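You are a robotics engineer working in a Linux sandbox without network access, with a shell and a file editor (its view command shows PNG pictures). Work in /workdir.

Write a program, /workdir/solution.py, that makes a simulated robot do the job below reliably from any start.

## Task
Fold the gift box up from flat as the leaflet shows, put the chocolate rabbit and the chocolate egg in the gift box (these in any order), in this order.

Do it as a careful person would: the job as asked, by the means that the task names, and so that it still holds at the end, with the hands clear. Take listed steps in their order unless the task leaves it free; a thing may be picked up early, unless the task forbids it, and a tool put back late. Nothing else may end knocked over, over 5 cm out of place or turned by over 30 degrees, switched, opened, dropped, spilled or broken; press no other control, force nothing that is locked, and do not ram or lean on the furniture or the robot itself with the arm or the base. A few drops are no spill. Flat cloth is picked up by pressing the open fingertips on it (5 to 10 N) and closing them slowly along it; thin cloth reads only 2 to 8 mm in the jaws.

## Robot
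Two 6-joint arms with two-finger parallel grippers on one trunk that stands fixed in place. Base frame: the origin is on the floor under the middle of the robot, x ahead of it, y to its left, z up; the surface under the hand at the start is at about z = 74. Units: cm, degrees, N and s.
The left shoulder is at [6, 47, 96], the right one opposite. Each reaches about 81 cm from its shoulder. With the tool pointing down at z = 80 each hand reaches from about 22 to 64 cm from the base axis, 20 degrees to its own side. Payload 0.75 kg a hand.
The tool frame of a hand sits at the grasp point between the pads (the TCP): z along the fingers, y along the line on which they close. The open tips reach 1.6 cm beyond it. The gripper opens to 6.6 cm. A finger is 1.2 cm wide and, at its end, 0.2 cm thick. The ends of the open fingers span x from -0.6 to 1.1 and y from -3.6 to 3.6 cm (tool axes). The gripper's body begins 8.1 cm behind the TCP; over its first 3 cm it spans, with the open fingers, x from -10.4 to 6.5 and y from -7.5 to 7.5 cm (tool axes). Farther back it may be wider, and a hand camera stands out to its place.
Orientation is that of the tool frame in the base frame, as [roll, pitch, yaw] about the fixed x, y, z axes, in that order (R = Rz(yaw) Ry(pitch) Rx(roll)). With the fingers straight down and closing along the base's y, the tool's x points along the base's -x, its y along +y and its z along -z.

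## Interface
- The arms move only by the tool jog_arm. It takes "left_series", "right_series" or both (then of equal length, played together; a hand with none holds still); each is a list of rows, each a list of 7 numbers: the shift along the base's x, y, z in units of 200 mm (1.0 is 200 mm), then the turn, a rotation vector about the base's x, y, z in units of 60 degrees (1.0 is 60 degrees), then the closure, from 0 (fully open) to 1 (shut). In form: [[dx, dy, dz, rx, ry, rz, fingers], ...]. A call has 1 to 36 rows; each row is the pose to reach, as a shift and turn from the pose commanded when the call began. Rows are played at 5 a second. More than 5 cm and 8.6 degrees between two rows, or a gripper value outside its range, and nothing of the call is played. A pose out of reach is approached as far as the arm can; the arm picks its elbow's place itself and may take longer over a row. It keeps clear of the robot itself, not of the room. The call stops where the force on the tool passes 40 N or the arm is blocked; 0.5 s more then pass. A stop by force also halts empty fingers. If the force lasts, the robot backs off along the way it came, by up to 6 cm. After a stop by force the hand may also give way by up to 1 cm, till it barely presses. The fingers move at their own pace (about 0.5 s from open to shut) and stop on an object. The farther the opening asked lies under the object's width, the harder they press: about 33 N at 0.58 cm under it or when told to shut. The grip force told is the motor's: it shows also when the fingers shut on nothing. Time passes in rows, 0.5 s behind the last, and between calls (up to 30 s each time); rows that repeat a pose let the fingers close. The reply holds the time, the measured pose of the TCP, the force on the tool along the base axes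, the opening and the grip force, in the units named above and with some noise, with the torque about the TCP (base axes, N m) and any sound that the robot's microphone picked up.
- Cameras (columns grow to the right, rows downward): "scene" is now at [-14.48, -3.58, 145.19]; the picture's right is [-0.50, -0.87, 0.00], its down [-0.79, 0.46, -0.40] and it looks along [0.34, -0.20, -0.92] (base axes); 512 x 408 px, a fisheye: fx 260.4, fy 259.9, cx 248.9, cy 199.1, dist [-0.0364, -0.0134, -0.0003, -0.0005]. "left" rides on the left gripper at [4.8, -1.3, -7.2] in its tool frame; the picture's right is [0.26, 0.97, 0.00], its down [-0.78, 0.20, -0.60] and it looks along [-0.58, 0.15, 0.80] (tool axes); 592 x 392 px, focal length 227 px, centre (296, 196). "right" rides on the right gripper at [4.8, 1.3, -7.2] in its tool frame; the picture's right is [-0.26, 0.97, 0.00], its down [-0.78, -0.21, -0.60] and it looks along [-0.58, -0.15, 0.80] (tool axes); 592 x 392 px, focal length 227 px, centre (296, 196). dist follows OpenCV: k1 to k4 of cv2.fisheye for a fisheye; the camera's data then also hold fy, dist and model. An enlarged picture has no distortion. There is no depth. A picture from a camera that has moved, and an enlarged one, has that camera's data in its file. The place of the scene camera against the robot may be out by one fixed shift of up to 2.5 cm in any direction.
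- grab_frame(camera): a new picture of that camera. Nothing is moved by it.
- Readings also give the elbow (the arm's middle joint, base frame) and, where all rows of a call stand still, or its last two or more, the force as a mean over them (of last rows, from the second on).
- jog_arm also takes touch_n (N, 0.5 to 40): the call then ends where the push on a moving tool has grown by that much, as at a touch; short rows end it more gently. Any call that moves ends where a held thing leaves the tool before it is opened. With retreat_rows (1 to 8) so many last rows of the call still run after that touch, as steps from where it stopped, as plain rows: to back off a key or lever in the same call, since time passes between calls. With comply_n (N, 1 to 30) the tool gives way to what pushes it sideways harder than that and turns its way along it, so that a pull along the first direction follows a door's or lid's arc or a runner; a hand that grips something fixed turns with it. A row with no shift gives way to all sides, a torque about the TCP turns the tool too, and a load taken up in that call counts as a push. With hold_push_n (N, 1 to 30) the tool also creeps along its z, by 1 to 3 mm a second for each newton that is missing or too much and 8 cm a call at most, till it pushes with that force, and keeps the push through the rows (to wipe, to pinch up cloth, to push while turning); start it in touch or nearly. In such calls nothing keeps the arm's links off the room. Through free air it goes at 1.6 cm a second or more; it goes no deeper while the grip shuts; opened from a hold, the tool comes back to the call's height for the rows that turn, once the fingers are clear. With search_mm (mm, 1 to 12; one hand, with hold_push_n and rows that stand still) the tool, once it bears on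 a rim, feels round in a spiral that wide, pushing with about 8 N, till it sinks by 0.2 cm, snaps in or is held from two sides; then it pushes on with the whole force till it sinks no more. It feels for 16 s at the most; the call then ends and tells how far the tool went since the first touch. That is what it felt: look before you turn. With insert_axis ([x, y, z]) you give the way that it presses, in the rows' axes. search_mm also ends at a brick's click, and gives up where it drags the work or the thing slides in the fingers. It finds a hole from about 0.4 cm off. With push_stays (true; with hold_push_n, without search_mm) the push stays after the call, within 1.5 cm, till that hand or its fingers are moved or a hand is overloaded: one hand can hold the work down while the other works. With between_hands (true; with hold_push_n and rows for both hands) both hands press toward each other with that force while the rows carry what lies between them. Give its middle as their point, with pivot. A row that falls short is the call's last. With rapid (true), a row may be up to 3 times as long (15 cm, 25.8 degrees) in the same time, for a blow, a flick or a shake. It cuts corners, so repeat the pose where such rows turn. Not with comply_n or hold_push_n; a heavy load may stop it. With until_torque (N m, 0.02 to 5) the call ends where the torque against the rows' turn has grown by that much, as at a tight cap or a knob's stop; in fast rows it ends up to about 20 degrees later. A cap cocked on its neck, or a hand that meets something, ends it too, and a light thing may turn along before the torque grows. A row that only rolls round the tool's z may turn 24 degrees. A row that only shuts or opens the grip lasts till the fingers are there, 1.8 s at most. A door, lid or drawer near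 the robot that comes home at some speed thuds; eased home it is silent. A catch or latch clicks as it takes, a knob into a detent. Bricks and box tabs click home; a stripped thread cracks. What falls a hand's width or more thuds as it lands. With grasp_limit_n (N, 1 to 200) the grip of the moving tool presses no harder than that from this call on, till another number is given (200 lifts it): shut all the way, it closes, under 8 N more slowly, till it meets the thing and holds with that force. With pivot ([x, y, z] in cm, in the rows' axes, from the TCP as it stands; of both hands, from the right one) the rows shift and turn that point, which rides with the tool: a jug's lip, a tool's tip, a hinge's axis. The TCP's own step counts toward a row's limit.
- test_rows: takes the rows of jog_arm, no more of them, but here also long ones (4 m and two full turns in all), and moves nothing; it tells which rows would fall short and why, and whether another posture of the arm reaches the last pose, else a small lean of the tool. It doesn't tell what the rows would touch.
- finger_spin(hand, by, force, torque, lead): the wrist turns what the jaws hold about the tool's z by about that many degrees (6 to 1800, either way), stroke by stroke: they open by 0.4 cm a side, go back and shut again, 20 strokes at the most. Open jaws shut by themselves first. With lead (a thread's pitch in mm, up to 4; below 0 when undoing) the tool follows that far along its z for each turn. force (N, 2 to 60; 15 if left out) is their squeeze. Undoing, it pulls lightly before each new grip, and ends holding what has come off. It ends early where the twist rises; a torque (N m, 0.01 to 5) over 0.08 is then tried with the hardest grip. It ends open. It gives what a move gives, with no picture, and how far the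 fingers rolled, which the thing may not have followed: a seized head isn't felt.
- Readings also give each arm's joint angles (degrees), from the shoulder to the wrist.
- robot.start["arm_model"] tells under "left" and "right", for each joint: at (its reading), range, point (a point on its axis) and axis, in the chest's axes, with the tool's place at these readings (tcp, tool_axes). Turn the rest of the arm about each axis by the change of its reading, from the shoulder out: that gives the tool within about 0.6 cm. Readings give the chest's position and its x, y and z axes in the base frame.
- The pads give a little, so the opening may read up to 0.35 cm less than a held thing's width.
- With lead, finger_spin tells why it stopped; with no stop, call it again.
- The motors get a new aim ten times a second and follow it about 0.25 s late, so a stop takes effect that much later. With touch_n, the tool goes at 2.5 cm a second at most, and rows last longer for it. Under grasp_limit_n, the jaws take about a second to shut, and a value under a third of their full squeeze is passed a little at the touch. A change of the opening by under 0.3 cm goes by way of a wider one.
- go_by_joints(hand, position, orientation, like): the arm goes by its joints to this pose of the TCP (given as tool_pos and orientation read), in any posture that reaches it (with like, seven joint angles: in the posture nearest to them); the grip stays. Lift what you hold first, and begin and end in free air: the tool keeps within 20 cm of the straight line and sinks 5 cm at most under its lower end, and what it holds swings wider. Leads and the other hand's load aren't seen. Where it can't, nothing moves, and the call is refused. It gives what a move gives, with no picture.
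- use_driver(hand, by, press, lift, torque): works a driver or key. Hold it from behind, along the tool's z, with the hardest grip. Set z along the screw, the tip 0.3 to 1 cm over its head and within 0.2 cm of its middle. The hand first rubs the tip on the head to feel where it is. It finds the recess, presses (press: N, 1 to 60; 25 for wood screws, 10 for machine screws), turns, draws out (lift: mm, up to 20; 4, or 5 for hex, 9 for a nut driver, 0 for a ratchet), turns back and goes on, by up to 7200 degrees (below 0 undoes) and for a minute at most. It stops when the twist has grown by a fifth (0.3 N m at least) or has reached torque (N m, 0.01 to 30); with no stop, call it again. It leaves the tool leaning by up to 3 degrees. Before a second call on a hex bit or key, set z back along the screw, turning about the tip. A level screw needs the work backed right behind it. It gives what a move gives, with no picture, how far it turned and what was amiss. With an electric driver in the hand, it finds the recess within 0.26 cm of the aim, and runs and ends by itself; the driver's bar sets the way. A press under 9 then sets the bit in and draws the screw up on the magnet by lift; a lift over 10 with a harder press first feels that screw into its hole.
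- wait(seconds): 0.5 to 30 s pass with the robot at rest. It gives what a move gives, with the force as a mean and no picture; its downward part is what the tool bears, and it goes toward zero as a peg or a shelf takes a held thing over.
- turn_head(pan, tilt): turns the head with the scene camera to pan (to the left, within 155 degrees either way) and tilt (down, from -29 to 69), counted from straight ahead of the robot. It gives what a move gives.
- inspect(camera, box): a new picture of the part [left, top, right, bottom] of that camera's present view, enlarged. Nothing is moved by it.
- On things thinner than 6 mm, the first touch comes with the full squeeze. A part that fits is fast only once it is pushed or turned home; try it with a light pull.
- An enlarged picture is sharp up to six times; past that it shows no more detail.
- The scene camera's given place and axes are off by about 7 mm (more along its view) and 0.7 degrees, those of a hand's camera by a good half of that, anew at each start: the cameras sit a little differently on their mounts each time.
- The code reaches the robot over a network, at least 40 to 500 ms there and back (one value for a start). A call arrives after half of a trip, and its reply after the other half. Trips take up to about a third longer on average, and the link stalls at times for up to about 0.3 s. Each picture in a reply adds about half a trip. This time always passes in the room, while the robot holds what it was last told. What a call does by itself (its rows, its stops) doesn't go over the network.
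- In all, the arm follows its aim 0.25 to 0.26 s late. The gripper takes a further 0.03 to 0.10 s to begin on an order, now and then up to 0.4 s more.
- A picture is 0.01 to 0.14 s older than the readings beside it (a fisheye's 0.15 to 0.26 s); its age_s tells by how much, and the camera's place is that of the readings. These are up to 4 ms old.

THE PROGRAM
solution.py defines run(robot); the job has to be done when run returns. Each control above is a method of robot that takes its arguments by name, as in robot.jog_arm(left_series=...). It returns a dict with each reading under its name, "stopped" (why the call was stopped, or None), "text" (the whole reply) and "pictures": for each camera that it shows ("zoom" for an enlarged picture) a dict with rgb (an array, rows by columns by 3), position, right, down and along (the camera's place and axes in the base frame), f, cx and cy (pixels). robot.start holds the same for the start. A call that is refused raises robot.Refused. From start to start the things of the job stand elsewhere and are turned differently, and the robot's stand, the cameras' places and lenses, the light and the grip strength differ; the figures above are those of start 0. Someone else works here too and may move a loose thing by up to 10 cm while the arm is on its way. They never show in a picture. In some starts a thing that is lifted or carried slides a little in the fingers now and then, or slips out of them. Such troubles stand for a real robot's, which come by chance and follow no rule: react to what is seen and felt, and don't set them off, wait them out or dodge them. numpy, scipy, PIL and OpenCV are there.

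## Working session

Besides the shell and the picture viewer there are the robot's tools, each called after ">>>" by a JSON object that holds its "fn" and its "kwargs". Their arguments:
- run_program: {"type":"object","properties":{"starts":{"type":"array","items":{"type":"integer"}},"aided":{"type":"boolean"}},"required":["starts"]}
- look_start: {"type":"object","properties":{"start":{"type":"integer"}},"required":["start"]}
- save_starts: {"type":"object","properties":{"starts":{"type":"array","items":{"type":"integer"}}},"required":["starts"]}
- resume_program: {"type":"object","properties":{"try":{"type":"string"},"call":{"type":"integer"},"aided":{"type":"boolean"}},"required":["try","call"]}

Start 0 reads:
clock: 0.0
left_tool_pos: [33.83, 10.42, 101.84]
left_orientation: [179.4, -0.4, 179.9]
left_wrist_force: [0.5, -0.3, 0.2]
left_moment: [0.0, 0.02, -0.03]
left_grip_width: 6.63
left_finger_force: 0.0
left_joint angles: [52.7, 20.8, 0.0, 69.4, -0.1, 90.5, 52.6]
left_elbow: [15.82, 34.23, 121.81]
right_tool_pos: [42.76, -30.37, 102.19]
right_orientation: [-179.7, -0.7, -180.0]
right_wrist_force: [-0.9, 0.5, 0.1]
right_moment: [0.0, 0.09, 0.02]
right_grip_width: 6.61
right_finger_force: 0.0
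right_joint angles: [24.4, 9.3, 0.0, 85.4, 0.0, 86.1, 24.3]
right_elbow: [15.85, -42.48, 124.5]
chest position: [0.0, 0.02, 96.0]
chest axes: [[1.0, -0.0004, 0.0], [0.0004, 1.0, 0.0], [0.0, 0.0, 1.0]]
head pan, tilt: [-30.0, 66.6]
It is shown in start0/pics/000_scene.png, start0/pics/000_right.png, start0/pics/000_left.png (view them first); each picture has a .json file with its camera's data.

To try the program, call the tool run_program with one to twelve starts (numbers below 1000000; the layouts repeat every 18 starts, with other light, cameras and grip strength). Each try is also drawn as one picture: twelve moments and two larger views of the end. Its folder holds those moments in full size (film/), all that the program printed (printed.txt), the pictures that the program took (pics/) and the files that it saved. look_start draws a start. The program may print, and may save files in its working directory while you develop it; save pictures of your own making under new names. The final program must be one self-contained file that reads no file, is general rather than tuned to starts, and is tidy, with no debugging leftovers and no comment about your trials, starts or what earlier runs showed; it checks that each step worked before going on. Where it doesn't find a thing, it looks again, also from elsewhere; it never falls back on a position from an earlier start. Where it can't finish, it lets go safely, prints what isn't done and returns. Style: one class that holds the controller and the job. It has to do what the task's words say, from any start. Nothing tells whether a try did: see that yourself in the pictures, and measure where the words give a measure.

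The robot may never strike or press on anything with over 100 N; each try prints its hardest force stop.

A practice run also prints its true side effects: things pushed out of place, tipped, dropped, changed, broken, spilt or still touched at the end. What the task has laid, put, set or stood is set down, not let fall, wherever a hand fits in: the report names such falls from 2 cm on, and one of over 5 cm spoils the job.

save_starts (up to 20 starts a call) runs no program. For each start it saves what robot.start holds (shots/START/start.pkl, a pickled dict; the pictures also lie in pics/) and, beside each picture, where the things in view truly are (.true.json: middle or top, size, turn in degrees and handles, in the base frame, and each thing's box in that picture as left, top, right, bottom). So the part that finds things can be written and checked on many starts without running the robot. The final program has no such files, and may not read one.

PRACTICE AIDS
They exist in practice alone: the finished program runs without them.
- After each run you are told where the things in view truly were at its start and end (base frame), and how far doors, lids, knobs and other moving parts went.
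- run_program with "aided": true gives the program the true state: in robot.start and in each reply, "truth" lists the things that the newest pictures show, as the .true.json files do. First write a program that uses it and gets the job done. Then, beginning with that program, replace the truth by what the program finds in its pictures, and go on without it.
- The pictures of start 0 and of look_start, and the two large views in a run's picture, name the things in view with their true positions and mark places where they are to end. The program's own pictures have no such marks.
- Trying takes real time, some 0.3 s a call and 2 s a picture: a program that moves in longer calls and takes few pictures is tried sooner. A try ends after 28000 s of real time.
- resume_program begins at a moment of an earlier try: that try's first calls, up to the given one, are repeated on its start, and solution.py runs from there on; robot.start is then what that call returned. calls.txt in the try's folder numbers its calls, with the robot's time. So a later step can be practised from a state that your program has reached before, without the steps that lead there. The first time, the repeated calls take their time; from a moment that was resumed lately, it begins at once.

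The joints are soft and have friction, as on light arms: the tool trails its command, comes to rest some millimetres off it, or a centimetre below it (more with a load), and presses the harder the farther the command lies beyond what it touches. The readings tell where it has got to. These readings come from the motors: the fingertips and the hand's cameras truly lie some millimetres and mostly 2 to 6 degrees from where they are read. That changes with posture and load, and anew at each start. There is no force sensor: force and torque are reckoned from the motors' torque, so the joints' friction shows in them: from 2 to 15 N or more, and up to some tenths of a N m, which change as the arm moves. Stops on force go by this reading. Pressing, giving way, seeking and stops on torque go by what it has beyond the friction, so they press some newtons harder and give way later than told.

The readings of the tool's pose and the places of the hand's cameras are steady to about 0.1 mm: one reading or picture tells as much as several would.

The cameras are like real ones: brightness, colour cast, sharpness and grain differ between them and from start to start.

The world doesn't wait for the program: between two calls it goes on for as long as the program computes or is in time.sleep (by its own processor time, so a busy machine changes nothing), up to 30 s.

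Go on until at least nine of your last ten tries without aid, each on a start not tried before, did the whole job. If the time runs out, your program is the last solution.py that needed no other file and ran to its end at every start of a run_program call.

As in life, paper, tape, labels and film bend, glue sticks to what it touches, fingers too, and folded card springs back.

```bash
cd /workdir; ls -laR . | head -50; cat start0/pics/*.json; nproc; free -g; python3 -c "import sys,cv2,numpy,scipy;print(sys.version,cv2.__version__,numpy.__version__,scipy.__version__)"; pip list 2>/dev/null
```

```text
.:
total 16
drwxr-xr-x  4 agent agent 4096 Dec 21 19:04 .
drwxr-xr-x 22 root  root  4096 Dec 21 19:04 ..
drwxr-xr-x  2 agent agent 4096 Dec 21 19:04 pics
drwxr-xr-x  3 agent agent 4096 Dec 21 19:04 start0

./pics:
total 8
drwxr-xr-x 2 agent agent 4096 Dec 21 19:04 .
drwxr-xr-x 4 agent agent 4096 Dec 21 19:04 ..

./start0:
total 12
drwxr-xr-x 3 agent agent 4096 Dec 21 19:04 .
drwxr-xr-x 4 agent agent 4096 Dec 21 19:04 ..
drwxr-xr-x 2 agent agent 4096 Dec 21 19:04 pics

./start0/pics:
total 888
drwxr-xr-x 2 agent agent   4096 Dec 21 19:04 .
drwxr-xr-x 3 agent agent   4096 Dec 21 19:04 ..
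-rw-r--r-- 1 agent agent    191 Jan  1  1970 000_left.json
-rw-r--r-- 1 agent agent 317480 Jan  1  1970 000_left.png
-rw-r--r-- 1 agent agent    197 Jan  1  1970 000_right.json
-rw-r--r-- 1 agent agent 273874 Jan  1  1970 000_right.png
-rw-r--r-- 1 agent agent    276 Jan  1  1970 000_scene.json
-rw-r--r-- 1 agent agent 291713 Jan  1  1970 000_scene.png
{"position": [29.08, 9.1, 109.06], "right": [-0.2544, 0.967, 0.0126], "down": [0.7795, 0.1973, 0.5945], "along": [0.5724, 0.161, -0.804], "f": 227.1, "cx": 296.0, "cy": 196.0, "age_s": 0.039}{"position": [38.13, -29.01, 109.52], "right": [0.255, 0.9669, -0.008], "down": [0.7824, -0.2016, 0.5892], "along": [0.5681, -0.1565, -0.8079], "f": 227.1, "cx": 296.0, "cy": 196.0, "age_s": 0.034}{"position": [-14.48, -3.58, 145.19], "right": [-0.5004, -0.8658, 0.0], "down": [-0.7949, 0.4594, -0.3964], "along": [0.3432, -0.1984, -0.9181], "f": 260.4, "cx": 248.9, "cy": 199.1, "fy": 259.9, "dist": [-0.0364, -0.0134, -0.0003, -0.0005], "model": "fisheye", "age_s": 0.18}2
               total        used        free      shared  buff/cache   available
Mem:               3           0           3           0           0           3
Swap:              0           0           0
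3.13.15 (main, Aug  5 2026, 12:25:43) [GCC 15.3.0] 4.12.0 2.3.5 1.16.1
```

View /workdir/start0/pics/000_scene.png

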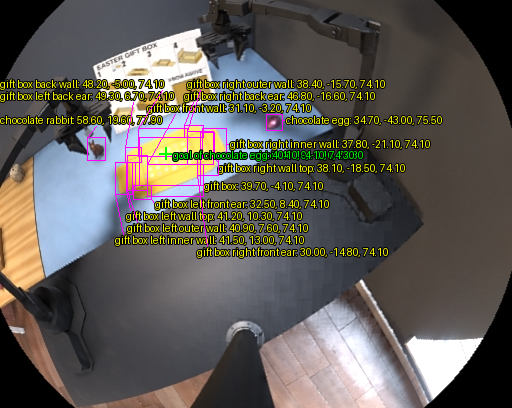

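View /workdir/start0/pics/000_right.png

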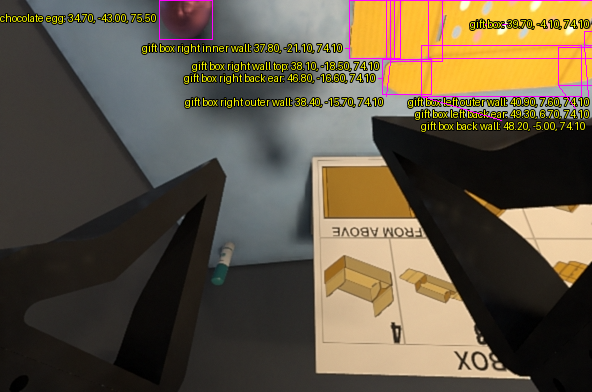

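View /workdir/start0/pics/000_left.png

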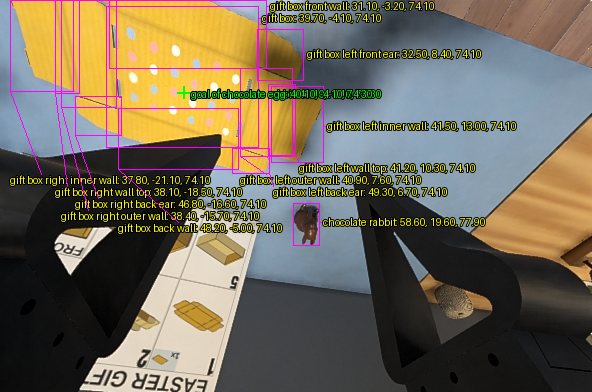

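>>> {"fn": "save_starts", "kwargs": {"starts": [0,1,2,3,4,5,6,7,8,9,10,11,12,13,14,15,16,17]}}

```text
shots/0: start.pkl, pics/000_scene.true.json, pics/000_right.true.json, pics/000_left.true.json
shots/1: start.pkl, pics/000_scene.true.json, pics/000_right.true.json, pics/000_left.true.json
shots/2: start.pkl, pics/000_scene.true.json, pics/000_right.true.json, pics/000_left.true.json
shots/3: start.pkl, pics/000_scene.true.json, pics/000_right.true.json, pics/000_left.true.json
shots/4: start.pkl, pics/000_scene.true.json, pics/000_right.true.json, pics/000_left.true.json
shots/5: start.pkl, pics/000_scene.true.json, pics/000_right.true.json, pics/000_left.true.json
shots/6: start.pkl, pics/000_scene.true.json, pics/000_right.true.json, pics/000_left.true.json
shots/7: start.pkl, pics/000_scene.true.json, pics/000_right.true.json, pics/000_left.true.json
shots/8: start.pkl, pics/000_scene.true.json, pics/000_right.true.json, pics/000_left.true.json
shots/9: start.pkl, pics/000_scene.true.json, pics/000_right.true.json, pics/000_left.true.json
shots/10: start.pkl, pics/000_scene.true.json, pics/000_right.true.json, pics/000_left.true.json
shots/11: start.pkl, pics/000_scene.true.json, pics/000_right.true.json, pics/000_left.true.json
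shots/12: start.pkl, pics/000_scene.true.json, pics/000_right.true.json, pics/000_left.true.json
shots/13: start.pkl, pics/000_scene.true.json, pics/000_right.true.json, pics/000_left.true.json
shots/14: start.pkl, pics/000_scene.true.json, pics/000_right.true.json, pics/000_left.true.json
shots/15: start.pkl, pics/000_scene.true.json, pics/000_right.true.json, pics/000_left.true.json
shots/16: start.pkl, pics/000_scene.true.json, pics/000_right.true.json, pics/000_left.true.json
shots/17: start.pkl, pics/000_scene.true.json, pics/000_right.true.json, pics/000_left.true.json
```

```bash
cd /workdir; ls shots shots/0 shots/0/pics; cat shots/0/pics/*scene*.true.json
```

```text
shots:
0
1
10
11
12
13
14
15
16
17
2
3
4
5
6
7
8
9

shots/0:
pics
start.pkl

shots/0/pics:
000_left.json
000_left.png
000_left.true.json
000_right.json
000_right.png
000_right.true.json
000_scene.json
000_scene.png
000_scene.true.json
{"time_s": 0.0, "things": [{"name": "gift box", "centre": [39.7, -4.1, 74.1], "size": [18.6, 12.3, 0.3], "yaw": -96.0, "tilt": 0, "foot_top_z": [74.0, 74.3], "box": [139, 137, 200, 185]}, {"name": "chocolate rabbit", "centre": [58.6, 19.6, 77.9], "size": [5.0, 6.3, 7.8], "yaw": 77.0, "tilt": 0, "foot_top_z": [74.0, 81.8], "box": [87, 137, 105, 160]}, {"name": "gift box inside", "top": [40.1, -4.1, 74.3], "size": [14.2, 9.6], "yaw": -96.0}, {"name": "chocolate egg", "centre": [34.7, -43.0, 75.5], "size": [6.8, 4.8, 3.0], "yaw": 110.0, "tilt": 0, "foot_top_z": [74.0, 77.0], "box": [266, 114, 282, 130]}, {"name": "gift box left front ear", "centre": [32.5, 8.4, 74.1], "handles": [[33.1, 10.7, 74.1]], "moves": "turns", "axis": [0.99, -0.11, 0.0], "pivot": [32.0, 5.8, 74.1], "now": 0.0, "shut_open": [90.0, 0.0], "box": [133, 185, 151, 199]}, {"name": "gift box left wall top",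 "centre": [41.2, 10.3, 74.1], "moves": "turns", "axis": [0.99, -0.11, 0.0], "pivot": [41.1, 10.0, 74.1], "now": 0.0, "shut_open": [90.0, 0.0], "box": [126, 162, 135, 190]}, {"name": "gift box left outer wall", "centre": [40.9, 7.6, 74.1], "moves": "turns", "axis": [0.99, -0.11, 0.0], "pivot": [40.6, 5.2, 74.1], "now": 0.0, "shut_open": [90.0, 0.0], "box": [127, 155, 147, 190]}, {"name": "gift box left inner wall", "centre": [41.5, 13.0, 74.1], "handles": [[41.6, 14.6, 74.1]], "moves": "turns", "axis": [0.99, -0.11, 0.0], "pivot": [41.2, 10.7, 74.1], "now": 0.0, "shut_open": [90.0, 0.0], "box": [115, 162, 132, 194]}, {"name": "gift box right inner wall", "centre": [37.8, -21.1, 74.1], "handles": [[37.7, -22.7, 74.1]], "moves": "turns", "axis": [-0.99, 0.11, 0.0], "pivot": [38.1, -18.8, 74.1], "now": 0.0, "shut_open": [90.0, 0.0], "box": [202, 128, 226, 157]}, {"name": "gift box right wall top", "centre": [38.1, -18.5, 74.1], "moves": "turns", "axis": [-0.99, 0.11, 0.0], "pivot": [38.2, -18.1, 74.1], "now": 0.0, "shut_open": [90.0, 0.0], "box": [200, 132, 214, 157]}, {"name": "gift box front wall", "centre": [31.1, -3.2, 74.1], "moves": "turns", "axis": [0.11, 0.99, 0.0], "pivot": [33.5, -3.4, 74.1], "now": 0.0, "shut_open": [90.0, 0.0], "box": [147, 164, 203, 196]}, {"name": "gift box right back ear", "centre": [46.8, -16.6, 74.1], "handles": [[46.2, -18.8, 74.1]], "moves": "turns", "axis": [-0.99, 0.11, 0.0], "pivot": [47.3, -13.9, 74.1], "now": 0.0, "shut_open": [90.0, 0.0], "box": [184, 125, 203, 137]}, {"name": "gift box left back ear", "centre": [49.3, 6.7, 74.1], "handles": [[49.1, 9.0, 74.1]], "moves": "turns", "axis": [0.99, -0.11, 0.0], "pivot": [49.2, 4.0, 74.1], "now": 0.0, "shut_open": [90.0, 0.0], "box": [125, 147, 141, 162]}, {"name": "gift box right outer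 wall", "centre": [38.4, -15.7, 74.1], "moves": "turns", "axis": [-0.99, 0.11, 0.0], "pivot": [38.7, -13.3, 74.1], "now": 0.0, "shut_open": [90.0, 0.0], "box": [187, 131, 213, 164]}, {"name": "gift box right front ear", "centre": [30.0, -14.8, 74.1], "handles": [[30.2, -17.1, 74.1]], "moves": "turns", "axis": [-0.99, 0.11, 0.0], "pivot": [30.1, -12.1, 74.1], "now": 0.0, "shut_open": [90.0, 0.0], "box": [197, 158, 218, 175]}, {"name": "gift box back wall", "centre": [48.2, -5.0, 74.1], "moves": "turns", "axis": [-0.11, -0.99, 0.0], "pivot": [45.8, -4.7, 74.1], "now": -0.0, "shut_open": [90.0, 0.0], "box": [138, 128, 187, 156]}]}
```

```bash
cd /workdir; python3 -c "
import json,pickle
for s in range(18):
    t=json.load(open(f'shots/{s}/pics/000_scene.true.json'))['things']
    d=pickle.load(open(f'shots/{s}/start.pkl','rb'))
    print(s,d['left_tool_pos'],d['right_tool_pos'],d['head pan, tilt'],d['pictures']['scene']['position'])
    for x in t:
        if 'size' in x: print('   ',x['name'],x.get('centre',x.get('top')),x['size'],x['yaw'],x.get('foot_top_z'))
d=pickle.load(open(f'shots/0/start.pkl','rb'))
for k,v in d.items():
    if k!='pictures': print(k,v)
"
python3 -c "
import cv2,numpy as np
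ims=[cv2.imread(f'/workdir/shots/{s}/pics/000_scene.png') for s in range(18)]
for k in range(2):
  cv2.imwrite(f'/workdir/m{k}.png',np.vstack([np.hstack(ims[k*9+i*3:k*9+i*3+3]) for i in range(3)]))
"
```

```text
0 [33.83, 10.42, 101.84] [42.76, -30.37, 102.19] [-30.0, 66.6] [-14.48  -3.58 145.19]
    gift box [39.7, -4.1, 74.1] [18.6, 12.3, 0.3] -96.0 [74.0, 74.3]
    chocolate rabbit [58.6, 19.6, 77.9] [5.0, 6.3, 7.8] 77.0 [74.0, 81.8]
    gift box inside [40.1, -4.1, 74.3] [14.2, 9.6] -96.0 None
    chocolate egg [34.7, -43.0, 75.5] [6.8, 4.8, 3.0] 110.0 [74.0, 77.0]
1 [33.36, 11.99, 103.57] [33.52, -11.43, 102.95] [25.0, 68.8] [-14.54   2.87 144.93]
    gift box [39.6, 1.8, 74.1] [18.6, 12.3, 0.3] 60.0 [74.0, 74.3]
    chocolate rabbit [37.4, 25.4, 77.9] [5.0, 6.3, 7.8] 37.0 [74.0, 81.8]
    gift box inside [39.2, 2.0, 74.3] [14.2, 9.6] 60.0 None
    chocolate egg [33.3, -31.7, 75.5] [6.8, 4.8, 3.0] 71.0 [74.0, 77.0]
2 [39.19, 14.54, 97.93] [38.42, -16.46, 98.0] [-23.7, 50.8] [-11.8   -3.91 147.54]
    gift box [33.8, 4.1, 74.1] [18.6, 12.3, 0.3] 114.0 [74.0, 74.3]
    chocolate rabbit [46.3, 24.8, 77.9] [5.0, 6.3, 7.8] -32.0 [74.0, 81.8]
    gift box inside [33.4, 4.0, 74.3] [14.2, 9.6] 114.0 None
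    chocolate egg [31.7, -37.2, 75.5] [6.8, 4.8, 3.0] -152.0 [74.0, 77.0]
3 [35.72, 21.74, 103.62] [27.37, -9.73, 107.38] [-10.5, 67.5] [-13.8   -1.28 145.07]
    gift box [45.9, 3.8, 74.1] [18.6, 12.3, 0.3] -70.0 [74.0, 74.3]
    chocolate rabbit [54.0, 38.2, 77.9] [5.0, 6.3, 7.8] -67.0 [74.0, 81.8]
    gift box inside [46.2, 3.9, 74.3] [14.2, 9.6] -70.0 None
    chocolate egg [36.2, -21.5, 75.5] [6.8, 4.8, 3.0] -137.0 [74.0, 77.0]
4 [28.89, -0.29, 94.41] [38.23, -29.55, 102.53] [-35.5, 68.8] [-15.17  -3.94 144.92]
    gift box [32.4, -12.6, 74.1] [18.6, 12.3, 0.3] -84.0 [74.0, 74.3]
    chocolate rabbit [29.6, 19.2, 77.9] [5.0, 6.3, 7.8] 104.0 [74.0, 81.8]
    gift box inside [32.8, -12.6, 74.3] [14.2, 9.6] -84.0 None
    chocolate egg [32.8, -35.3, 75.5] [6.8, 4.8, 3.0] -23.0 [74.0, 77.0]
    leaflet [57.3, -1.2, 87.3] [42.0, 19.3, 26.5] -92.0 [74.0, 100.5]
5 [33.96, 9.81, 97.19] [36.5, -20.43, 100.14] [1.7, 59.5] [-12.3    0.26 146.16]
    gift box [41.2, -9.0, 74.1] [18.6, 12.3, 0.3] 87.0 [74.0, 74.3]
    chocolate rabbit [46.2, 23.3, 77.9] [5.0, 6.3, 7.8] 114.0 [74.0, 81.8]
    gift box inside [40.8, -9.0, 74.3] [14.2, 9.6] 87.0 None
    chocolate egg [31.0, -27.6, 75.5] [6.8, 4.8, 3.0] 93.0 [74.0, 77.0]
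6 [33.77, 10.45, 97.92] [36.49, -20.55, 102.35] [-21.2, 46.1] [-11.05  -3.74 148.36]
    gift box [45.7, -3.2, 74.1] [18.6, 12.3, 0.3] -76.0 [74.0, 74.3]
    chocolate rabbit [53.3, 25.8, 77.9] [5.0, 6.3, 7.8] 38.0 [74.0, 81.8]
    gift box inside [46.1, -3.1, 74.3] [14.2, 9.6] -76.0 None
    chocolate egg [43.3, -30.4, 75.5] [6.8, 4.8, 3.0] -151.0 [74.0, 77.0]
7 [36.78, 19.91, 101.22] [33.15, -12.43, 100.05] [-24.9, 41.6] [-10.84  -4.57 149.2 ]
    gift box [37.8, 1.4, 74.1] [18.6, 12.3, 0.3] -105.0 [74.0, 74.3]
    chocolate rabbit [35.1, 25.2, 77.9] [5.0, 6.3, 7.8] 94.0 [74.0, 81.8]
    gift box inside [38.2, 1.3, 74.3] [14.2, 9.6] -105.0 None
    chocolate egg [36.0, -30.3, 75.5] [6.8, 4.8, 3.0] -23.0 [74.0, 77.0]
8 [35.73, 67.61, 97.32] [37.17, -19.16, 102.69] [-8.6, 48.6] [-10.8   -1.5  147.91]
    gift box [36.4, -4.1, 74.1] [18.6, 12.3, 0.3] 53.0 [74.0, 74.3]
    chocolate rabbit [59.9, 17.3, 77.9] [5.0, 6.3, 7.8] -30.0 [74.0, 81.8]
    gift box inside [36.1, -3.9, 74.3] [14.2, 9.6] 53.0 None
    chocolate egg [49.3, -38.0, 75.5] [6.8, 4.8, 3.0] -99.0 [74.0, 77.0]
    boxwood ball [39.5, 83.0, 78.6] [3.6, 3.6, 7.6] -90.0 [74.8, 82.4]
    boxwood ball [44.7, 83.0, 78.6] [3.6, 3.6, 7.6] -90.0 [74.8, 82.4]
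    wooden egg [30.3, 80.0, 76.4] [3.4, 3.4, 4.7] -90.0 [74.0, 78.7]
    boxwood ball [49.9, 83.0, 78.6] [3.6, 3.6, 7.6] -90.0 [74.8, 82.4]
    wooden carrot [39.5, 89.0, 78.5] [1.8, 1.8, 7.5] -90.0 [74.8, 82.3]
    wooden egg [30.3, 87.0, 76.4] [3.4, 3.4, 4.7] -90.0 [74.0, 78.7]
    wooden carrot [44.7, 89.0, 78.5] [1.8, 1.8, 7.5] -90.0 [74.8, 82.3]
    boxwood ball [55.1, 83.0, 78.6] [3.6, 3.6, 7.6] -90.0 [74.8, 82.4]
9 [28.89, 0.1, 94.54] [41.96, -42.48, 100.75] [7.5, 68.8] [-13.97   0.9  144.92]
    gift box [39.5, -16.0, 74.1] [18.6, 12.3, 0.3] 85.0 [74.0, 74.3]
    chocolate rabbit [39.0, 18.4, 77.9] [5.0, 6.3, 7.8] 144.0 [74.0, 81.8]
    gift box inside [39.1, -15.9, 74.3] [14.2, 9.6] 85.0 None
    chocolate egg [59.6, -42.6, 75.5] [6.8, 4.8, 3.0] -170.0 [74.0, 77.0]
10 [33.58, 11.23, 102.25] [36.49, -20.41, 98.58] [21.0, 68.8] [-14.35   2.43 144.93]
    gift box [38.2, -5.5, 74.1] [18.6, 12.3, 0.3] -82.0 [74.0, 74.3]
    chocolate rabbit [43.1, 25.9, 77.9] [5.0, 6.3, 7.8] 82.0 [74.0, 81.8]
    gift box inside [38.5, -5.5, 74.3] [14.2, 9.6] -82.0 None
    chocolate egg [37.1, -33.2, 75.5] [6.8, 4.8, 3.0] 15.0 [74.0, 77.0]
11 [26.88, 10.95, 106.5] [35.14, -22.78, 106.52] [-26.1, 68.3] [-14.52  -3.02 144.99]
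    gift box [36.3, -4.0, 74.1] [18.6, 12.3, 0.3] 93.0 [74.0, 74.3]
    chocolate rabbit [30.2, 28.7, 77.9] [5.0, 6.3, 7.8] -92.0 [74.0, 81.8]
    gift box inside [35.9, -4.0, 74.3] [14.2, 9.6] 93.0 None
    chocolate egg [33.7, -31.8, 75.5] [6.8, 4.8, 3.0] -149.0 [74.0, 77.0]
12 [34.86, 5.95, 99.23] [42.17, -28.43, 97.34] [-0.7, 68.8] [-1.3910e+01 -8.0000e-02  1.4493e+02]
    gift box [31.0, -7.8, 74.1] [18.6, 12.3, 0.3] 45.0 [74.0, 74.3]
    chocolate rabbit [37.8, 23.1, 77.9] [5.0, 6.3, 7.8] -14.0 [74.0, 81.8]
    gift box inside [30.8, -7.6, 74.3] [14.2, 9.6] 45.0 None
    chocolate egg [22.0, -33.0, 75.5] [6.8, 4.8, 3.0] -137.0 [74.0, 77.0]
    leaflet [58.1, 6.2, 87.3] [42.0, 19.3, 26.5] -82.0 [74.0, 100.5]
    glue stick [66.8, -53.5, 78.8] [2.5, 2.4, 9.7] -70.0 [74.0, 83.7]
13 [39.12, 14.75, 97.53] [39.14, -14.66, 98.1] [21.1, 68.8] [-14.36   2.46 144.93]
    gift box [38.3, -1.2, 74.1] [18.6, 12.3, 0.3] -69.0 [74.0, 74.3]
    chocolate rabbit [45.8, 30.7, 77.9] [5.0, 6.3, 7.8] -167.0 [74.0, 81.8]
    gift box inside [38.7, -1.0, 74.3] [14.2, 9.6] -69.0 None
    chocolate egg [47.4, -25.8, 75.5] [6.8, 4.8, 3.0] 107.0 [74.0, 77.0]
    leaflet [62.2, 8.0, 87.3] [42.0, 19.3, 26.5] -91.0 [74.0, 100.5]
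14 [28.29, 6.47, 107.2] [35.49, -22.17, 104.37] [-2.0, 55.7] [-11.69  -0.31 146.74]
    gift box [43.8, -4.4, 74.1] [18.6, 12.3, 0.3] 83.0 [74.0, 74.3]
    chocolate rabbit [27.4, 16.7, 77.9] [5.0, 6.3, 7.8] 79.0 [74.0, 81.8]
    gift box inside [43.4, -4.4, 74.3] [14.2, 9.6] 83.0 None
    chocolate egg [37.5, -36.8, 75.5] [6.8, 4.8, 3.0] -167.0 [74.0, 77.0]
15 [28.17, 6.99, 107.14] [39.11, -28.65, 99.97] [-10.2, 49.6] [-10.96  -1.75 147.75]
    gift box [39.2, -5.1, 74.1] [18.6, 12.3, 0.3] -104.0 [74.0, 74.3]
    chocolate rabbit [32.7, 19.0, 77.9] [5.0, 6.3, 7.8] 143.0 [74.0, 81.8]
    gift box inside [39.6, -5.2, 74.3] [14.2, 9.6] -104.0 None
    chocolate egg [31.1, -34.5, 75.5] [6.8, 4.8, 3.0] 109.0 [74.0, 77.0]
16 [26.96, 10.74, 106.12] [33.19, -12.38, 103.42] [12.9, 68.8] [-14.08   1.52 144.93]
    gift box [30.4, -0.4, 74.1] [18.6, 12.3, 0.3] -113.0 [74.0, 74.3]
    chocolate rabbit [38.9, 23.1, 77.9] [5.0, 6.3, 7.8] -56.0 [74.0, 81.8]
    gift box inside [30.8, -0.5, 74.3] [14.2, 9.6] -113.0 None
    chocolate egg [47.8, -29.1, 75.5] [6.8, 4.8, 3.0] 99.0 [74.0, 77.0]
17 [32.69, 13.69, 104.61] [37.3, -18.96, 101.24] [-7.4, 52.5] [-11.29  -1.22 147.26]
    gift box [36.3, 0.4, 74.1] [18.6, 12.3, 0.3] -71.0 [74.0, 74.3]
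    chocolate rabbit [39.2, 32.3, 77.9] [5.0, 6.3, 7.8] 11.0 [74.0, 81.8]
    gift box inside [36.7, 0.5, 74.3] [14.2, 9.6] -71.0 None
    chocolate egg [33.7, -41.1, 75.5] [6.8, 4.8, 3.0] 172.0 [74.0, 77.0]
    leaflet [60.9, -16.0, 87.3] [42.0, 19.3, 26.5] -88.0 [74.0, 100.5]
stopped None
text clock: 0.0
left_tool_pos: [33.83, 10.42, 101.84]
left_orientation: [179.4, -0.4, 179.9]
left_wrist_force: [0.5, -0.3, 0.2]
left_moment: [0.0, 0.02, -0.03]
left_grip_width: 6.63
left_finger_force: 0.0
left_joint angles: [52.7, 20.8, 0.0, 69.4, -0.1, 90.5, 52.6]
left_elbow: [15.82, 34.23, 121.81]
right_tool_pos: [42.76, -30.37, 102.19]
right_orientation: [-179.7, -0.7, -180.0]
right_wrist_force: [-0.9, 0.5, 0.1]
right_moment: [0.0, 0.09, 0.02]
right_grip_width: 6.61
right_finger_force: 0.0
right_joint angles: [24.4, 9.3, 0.0, 85.4, 0.0, 86.1, 24.3]
right_elbow: [15.85, -42.48, 124.5]
chest position: [0.0, 0.02, 96.0]
chest axes: [[1.0, -0.0004, 0.0], [0.0004, 1.0, 0.0], [0.0, 0.0, 1.0]]
head pan, tilt: [-30.0, 66.6]
clock 0.0
left_tool_pos [33.83, 10.42, 101.84]
left_orientation [179.4, -0.4, 179.9]
left_wrist_force [0.5, -0.3, 0.2]
left_moment [0.0, 0.02, -0.03]
left_grip_width 6.63
left_finger_force 0.0
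left_joint angles [52.7, 20.8, 0.0, 69.4, -0.1, 90.5, 52.6]
left_elbow [15.82, 34.23, 121.81]
right_tool_pos [42.76, -30.37, 102.19]
right_orientation [-179.7, -0.7, -180.0]
right_wrist_force [-0.9, 0.5, 0.1]
right_moment [0.0, 0.09, 0.02]
right_grip_width 6.61
right_finger_force 0.0
right_joint angles [24.4, 9.3, 0.0, 85.4, 0.0, 86.1, 24.3]
right_elbow [15.85, -42.48, 124.5]
chest position [0.0, 0.02, 96.0]
chest axes [[1.0, -0.0004, 0.0], [0.0004, 1.0, 0.0], [0.0, 0.0, 1.0]]
head pan, tilt [-30.0, 66.6]
arm_model {'left': {'at': [52.74, 20.82, 0.0, 69.4, -0.06, 90.55, 52.58], 'range': [[-175.0, 175.0], [-104.0, 70.0], [0.0, 0.0], [2.0, 178.0], [-175.0, 175.0], [-105.0, 126.0], [-175.0, 175.0]], 'point': [[6.0, 47.0, -4.8], [6.0, 47.0, 0.0], [6.0, 47.0, 0.0], [15.83, 34.08, 25.92], [27.93, 18.16, 25.85], [33.99, 10.21, 25.81], [33.91, 10.32, 15.33]], 'axis': [[0.0, 0.0, -1.0], [0.7959, 0.6054, 0.0], [0.0, 0.0, 0.0], [0.7959, 0.6054, 0.0], [-0.6054, 0.7959, 0.0039], [0.7959, 0.6054, 0.001], [0.0073, -0.0113, 0.9999]], 'slides': [False, False, False, False, False, False, False], 'tcp': [33.85, 10.43, 5.83], 'tool_axes': [[-1.0, 0.002, 0.0066], [0.0021, 0.9999, 0.0113], [-0.0065, 0.0113, -0.9999]]}, 'right': {'at': [24.35, 9.34, 0.0, 85.38, 0.01, 86.07, 24.27], 'range': [[-175.0, 175.0], [-104.0, 70.0], [0.0, 0.0], [2.0, 178.0], [-175.0, 175.0], [-105.0, 126.0], [-175.0, 175.0]], 'point': [[6.0, -47.0, -4.81], [6.0, -47.0, 0.0], [6.0, -47.0, 0.0], [15.79, -42.57, 28.64], [33.95, -34.35, 26.99], [43.03, -30.24, 26.17], [42.9, -30.3, 15.69]], 'axis': [[0.0, 0.0, 1.0], [-0.4124, 0.911, 0.0], [0.0, 0.0, 0.0], [-0.4124, 0.911, 0.0], [0.9079, 0.411, -0.0823], [-0.4124, 0.911, 0.0001], [-0.0126, -0.0056, -0.9999]], 'slides': [False, False, False, False, False, False, False], 'tcp':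 [42.79, -30.35, 6.19], 'tool_axes': [[-0.9999, -0.0006, 0.0118], [-0.0007, 1.0, -0.0056], [-0.0118, -0.0056, -0.9999]]}}
```

View /workdir/m0.png

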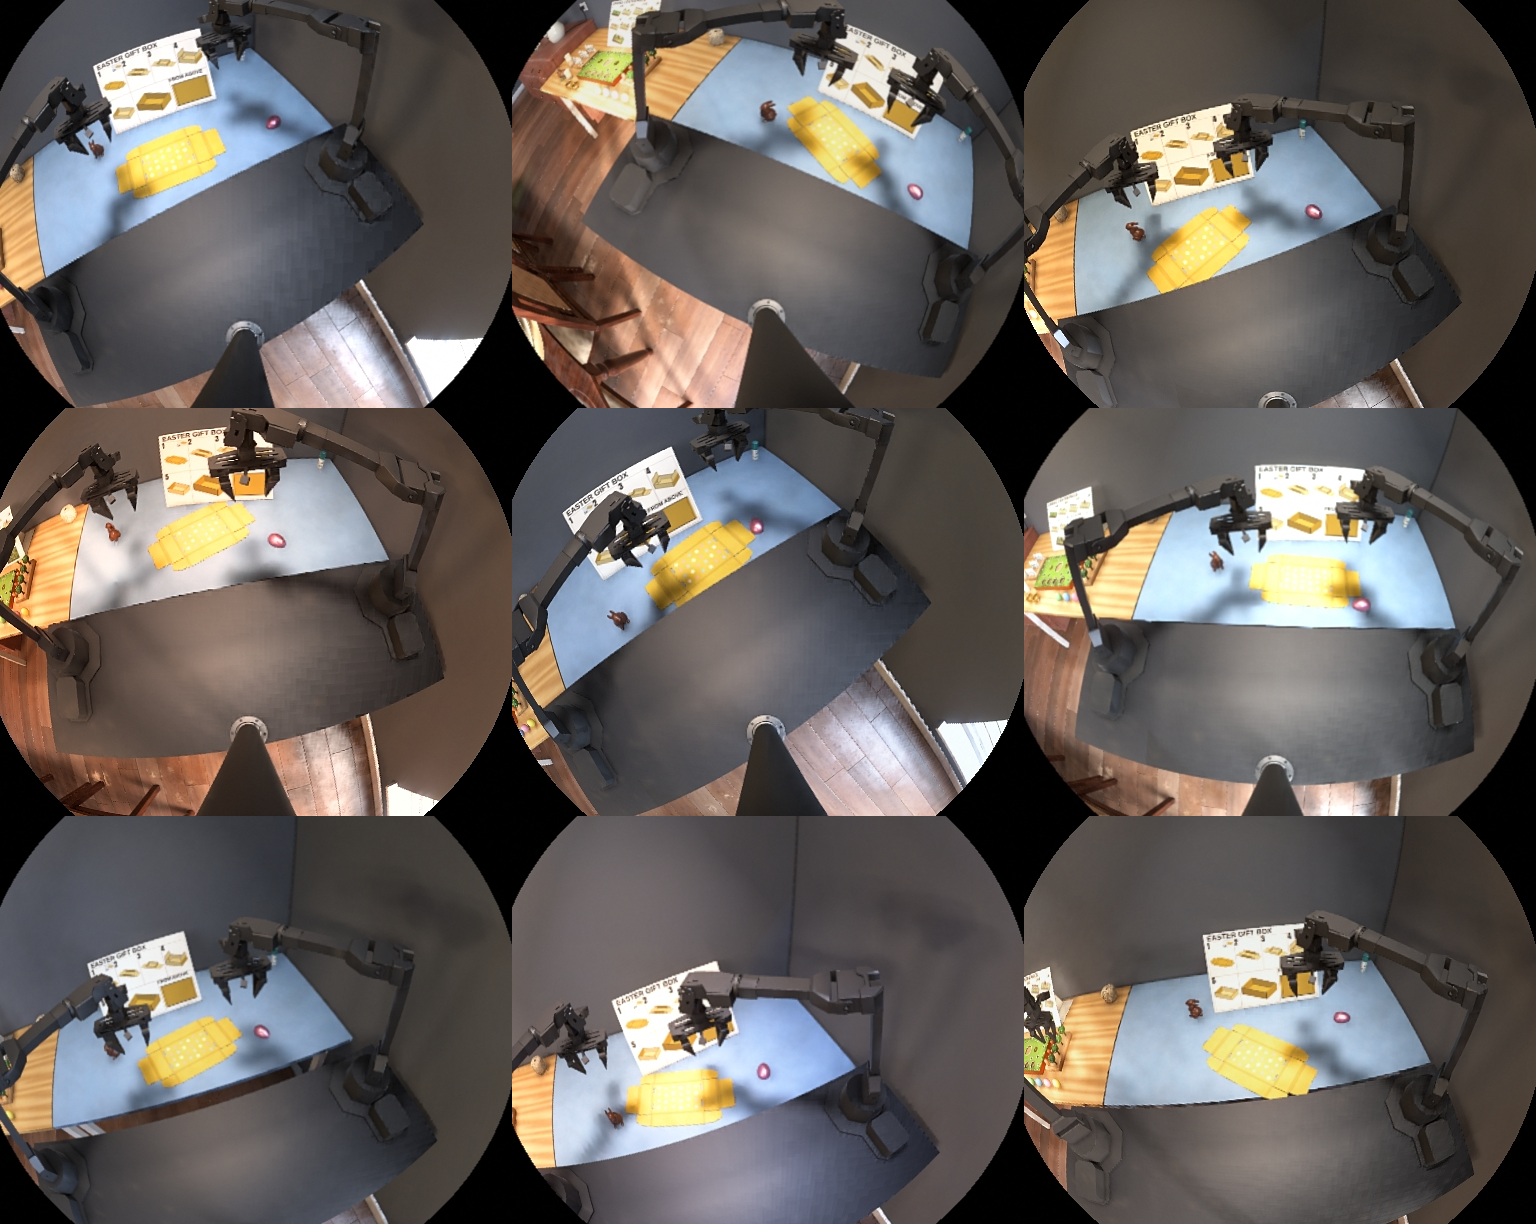

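View /workdir/m1.png

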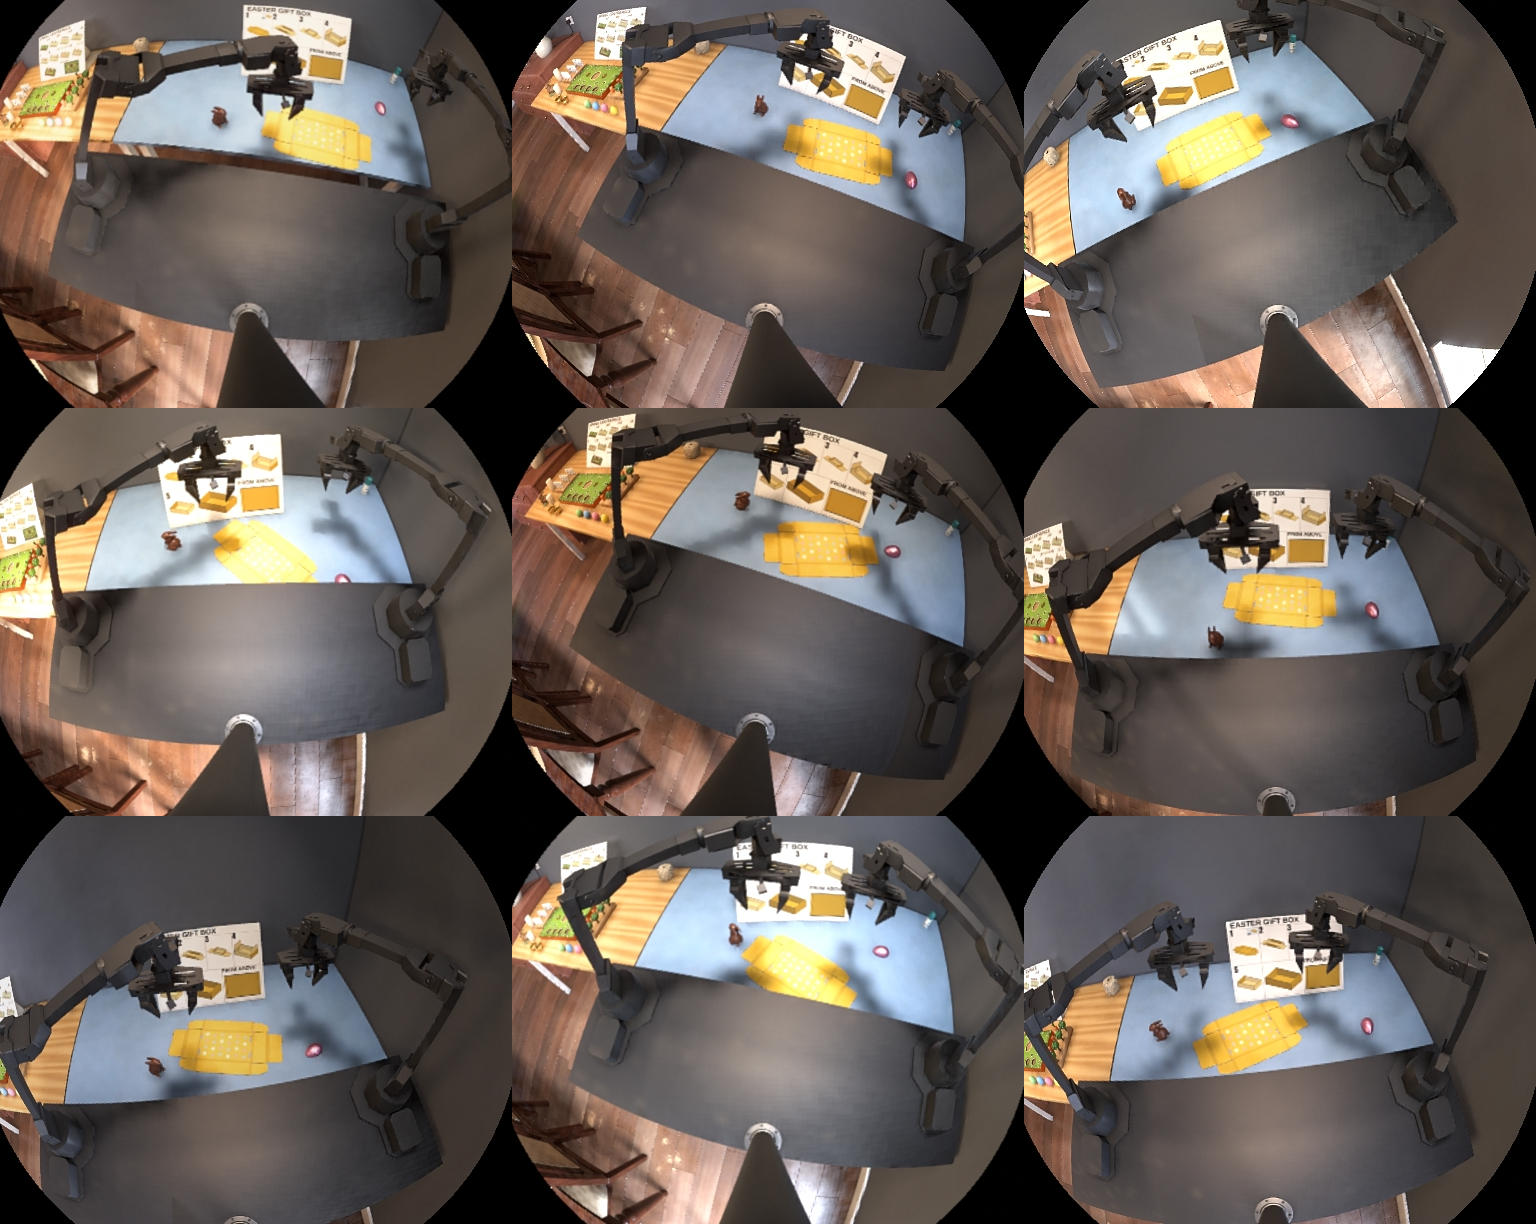

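```bash
cd /workdir; cat > solution.py <<'EOF'
import numpy as np
def run(robot):
    print(robot.start.keys())
    r=robot.inspect(camera="scene", box=[85,20,225,140])
    print(r['text'])
    r=robot.inspect(camera="scene", box=[90,45,160,105])
    r=robot.inspect(camera="scene", box=[145,25,215,85])
    r=robot.inspect(camera="scene", box=[100,75,180,135])
    r=robot.inspect(camera="scene", box=[105,110,235,210])
    r=robot.inspect(camera="scene", box=[75,130,115,165])
    r=robot.inspect(camera="scene", box=[255,105,295,140])
    r=robot.jog_arm(left_series=[[0,0,-0.1,0,0,0,0],[0,0,-0.2,0,0,0,0]])
    print(r['text']); print(r.keys(), r['pictures'].keys())
    print(r.get('truth'))
EOF
```

```text
(no output)
```

>>> {"fn": "run_program", "kwargs": {"starts": [0], "aided": true}}

```text
start 0: the program ran to its end; ended at 5 s after 8 calls; force stops 0; side effects: none; picture: runs/002_start0/film.png
truly, at the start (base frame, cm): gift box middle [39.7, -4.1, 74.1], turned -96.0 degrees; chocolate rabbit middle [58.6, 19.6, 77.9], turned 77.0 degrees; gift box inside top [40.1, -4.1, 74.3], turned -96.0 degrees; chocolate egg middle [34.7, -43.0, 75.5], turned 110.0 degrees; gift box left front ear middle [32.5, 8.4, 74.1], turned to 0.0 degrees (shut 90.0, open 0.0); gift box left wall top middle [41.2, 10.3, 74.1], turned to 0.0 degrees (shut 90.0, open 0.0); gift box left outer wall middle [40.9, 7.6, 74.1], turned to 0.0 degrees (shut 90.0, open 0.0); gift box left inner wall middle [41.5, 13.0, 74.1], turned to 0.0 degrees (shut 90.0, open 0.0); gift box right inner wall middle [37.8, -21.1, 74.1], turned to 0.0 degrees (shut 90.0, open 0.0); gift box right wall top middle [38.1, -18.5, 74.1], turned to 0.0 degrees (shut 90.0, open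 0.0); gift box front wall middle [31.1, -3.2, 74.1], turned to 0.0 degrees (shut 90.0, open 0.0); gift box right back ear middle [46.8, -16.6, 74.1], turned to 0.0 degrees (shut 90.0, open 0.0); gift box left back ear middle [49.3, 6.7, 74.1], turned to 0.0 degrees (shut 90.0, open 0.0); gift box right outer wall middle [38.4, -15.7, 74.1], turned to 0.0 degrees (shut 90.0, open 0.0); gift box right front ear middle [30.0, -14.8, 74.1], turned to 0.0 degrees (shut 90.0, open 0.0); gift box back wall middle [48.2, -5.0, 74.1], turned to -0.0 degrees (shut 90.0, open 0.0)
truly, at the end (base frame, cm): gift box middle [39.7, -4.1, 74.1], turned -96.0 degrees; chocolate rabbit middle [58.6, 19.6, 77.9], turned 77.0 degrees; gift box inside top [40.1, -4.1, 74.3], turned -96.0 degrees; chocolate egg middle [34.7, -43.0, 75.5], turned 110.0 degrees; gift box left front ear middle [32.5, 8.4, 74.1], turned to 0.0 degrees (shut 90.0, open 0.0); gift box left wall top middle [41.2, 10.3, 74.1], turned to 0.0 degrees (shut 90.0, open 0.0); gift box left outer wall middle [40.9, 7.6, 74.1], turned to 0.0 degrees (shut 90.0, open 0.0); gift box left inner wall middle [41.5, 13.0, 74.1], turned to 0.0 degrees (shut 90.0, open 0.0); gift box front wall middle [31.1, -3.2, 74.1], turned to 0.0 degrees (shut 90.0, open 0.0); gift box left back ear middle [49.3, 6.7, 74.1], turned to 0.0 degrees (shut 90.0, open 0.0); gift box right inner wall middle [37.8, -21.1, 74.1], turned to 0.0 degrees (shut 90.0, open 0.0); gift box right wall top middle [38.1, -18.5, 74.1], turned to 0.0 degrees (shut 90.0, open 0.0); gift box right back ear middle [46.8, -16.6, 74.1], turned to 0.0 degrees (shut 90.0, open 0.0); gift box right outer wall middle [38.4, -15.7, 74.1], turned to 0.0 degrees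 (shut 90.0, open 0.0); gift box back wall middle [48.2, -5.0, 74.1], turned to -0.0 degrees (shut 90.0, open 0.0); gift box right front ear middle [30.0, -14.8, 74.1], turned to 0.0 degrees (shut 90.0, open 0.0)
truly, parts that move: gift box left front ear turns from 90 (shut) to 0 (open) degrees: 0 at the start, 0 to 0 on the way, 0 at the end; gift box left wall top turns from 90 (shut) to 0 (open) degrees: 0 at the start, 0 to 0 on the way, 0 at the end; gift box left outer wall turns from 90 (shut) to 0 (open) degrees: 0 at the start, 0 to 0 on the way, 0 at the end; gift box left inner wall turns from 90 (shut) to 0 (open) degrees: 0 at the start, 0 to 0 on the way, 0 at the end; gift box right inner wall turns from 90 (shut) to 0 (open) degrees: 0 at the start, 0 to 0 on the way, 0 at the end; gift box right wall top turns from 90 (shut) to 0 (open) degrees: 0 at the start, 0 to 0 on the way, 0 at the end; gift box front wall turns from 90 (shut) to 0 (open) degrees: 0 at the start, 0 to 0 on the way, 0 at the end; gift box right back ear turns from 90 (shut) to 0 (open) degrees: 0 at the start, 0 to 0 on the way, 0 at the end
}, {'name': 'chocolate egg', 'centre': [34.7, -43.0, 75.5], 'size': [6.8, 4.8, 3.0], 'yaw': 110.0, 'tilt': 0, 'foot_top_z': [74.0, 77.0]}, {'name': 'gift box left front ear', 'centre': [32.5, 8.4, 74.1], 'handles': [[33.1, 10.7, 74.1]], 'moves': 'turns', 'axis': [0.99, -0.11, 0.0], 'pivot': [32.0, 5.8, 74.1], 'now': 0.0, 'shut_open': [90.0, 0.0]}, {'name': 'gift box left wall top', 'centre': [41.2, 10.3, 74.1], 'moves': 'turns', 'axis': [0.99, -0.11, 0.0], 'pivot': [41.1, 10.0, 74.1], 'now': 0.0, 'shut_open': [90.0, 0.0]}, {'name': 'gift box left outer wall', 'centre': [40.9, 7.6, 74.1], 'moves': 'turns', 'axis': [0.99, -0.11, 0.0], 'pivot':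 [40.6, 5.2, 74.1], 'now': 0.0, 'shut_open': [90.0, 0.0]}, {'name': 'gift box left inner wall', 'centre': [41.5, 13.0, 74.1], 'handles': [[41.6, 14.6, 74.1]], 'moves': 'turns', 'axis': [0.99, -0.11, 0.0], 'pivot': [41.2, 10.7, 74.1], 'now': 0.0, 'shut_open': [90.0, 0.0]}, {'name': 'gift box front wall', 'centre': [31.1, -3.2, 74.1], 'moves': 'turns', 'axis': [0.11, 0.99, 0.0], 'pivot': [33.5, -3.4, 74.1], 'now': 0.0, 'shut_open': [90.0, 0.0]}, {'name': 'gift box left back ear', 'centre': [49.3, 6.7, 74.1], 'handles': [[49.1, 9.0, 74.1]], 'moves': 'turns', 'axis': [0.99, -0.11, 0.0], 'pivot': [49.2, 4.0, 74.1], 'now': 0.0, 'shut_open': [90.0, 0.0]}, {'name': 'gift box right inner wall', 'centre': [37.8, -21.1, 74.1], 'handles': [[37.7, -22.7, 74.1]], 'moves': 'turns', 'axis': [-0.99, 0.11, 0.0], 'pivot': [38.1, -18.8, 74.1], 'now': 0.0, 'shut_open': [90.0, 0.0]}, {'name': 'gift box right wall top', 'centre': [38.1, -18.5, 74.1], 'moves': 'turns', 'axis': [-0.99, 0.11, 0.0], 'pivot': [38.2, -18.1, 74.1], 'now': 0.0, 'shut_open': [90.0, 0.0]}, {'name': 'gift box right back ear', 'centre': [46.8, -16.6, 74.1], 'handles': [[46.2, -18.8, 74.1]], 'moves': 'turns', 'axis': [-0.99, 0.11, 0.0], 'pivot': [47.3, -13.9, 74.1], 'now': 0.0, 'shut_open': [90.0, 0.0]}, {'name': 'gift box right outer wall', 'centre': [38.4, -15.7, 74.1], 'moves': 'turns', 'axis': [-0.99, 0.11, 0.0], 'pivot': [38.7, -13.3, 74.1], 'now': 0.0, 'shut_open': [90.0, 0.0]}, {'name': 'gift box back wall', 'centre': [48.2, -5.0, 74.1], 'moves': 'turns', 'axis': [-0.11, -0.99, 0.0], 'pivot': [45.8, -4.7, 74.1], 'now': -0.0, 'shut_open': [90.0, 0.0]}, {'name': 'gift box right front ear', 'centre': [30.0, -14.8, 74.1], 'handles': [[30.2, -17.1, 74.1]], 'moves': 'turns', 'axis': [-0.99, 0.11, 0.0], 'pivot': [30.1, -12.1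, 74.1], 'now': 0.0, 'shut_open': [90.0, 0.0]}]
```

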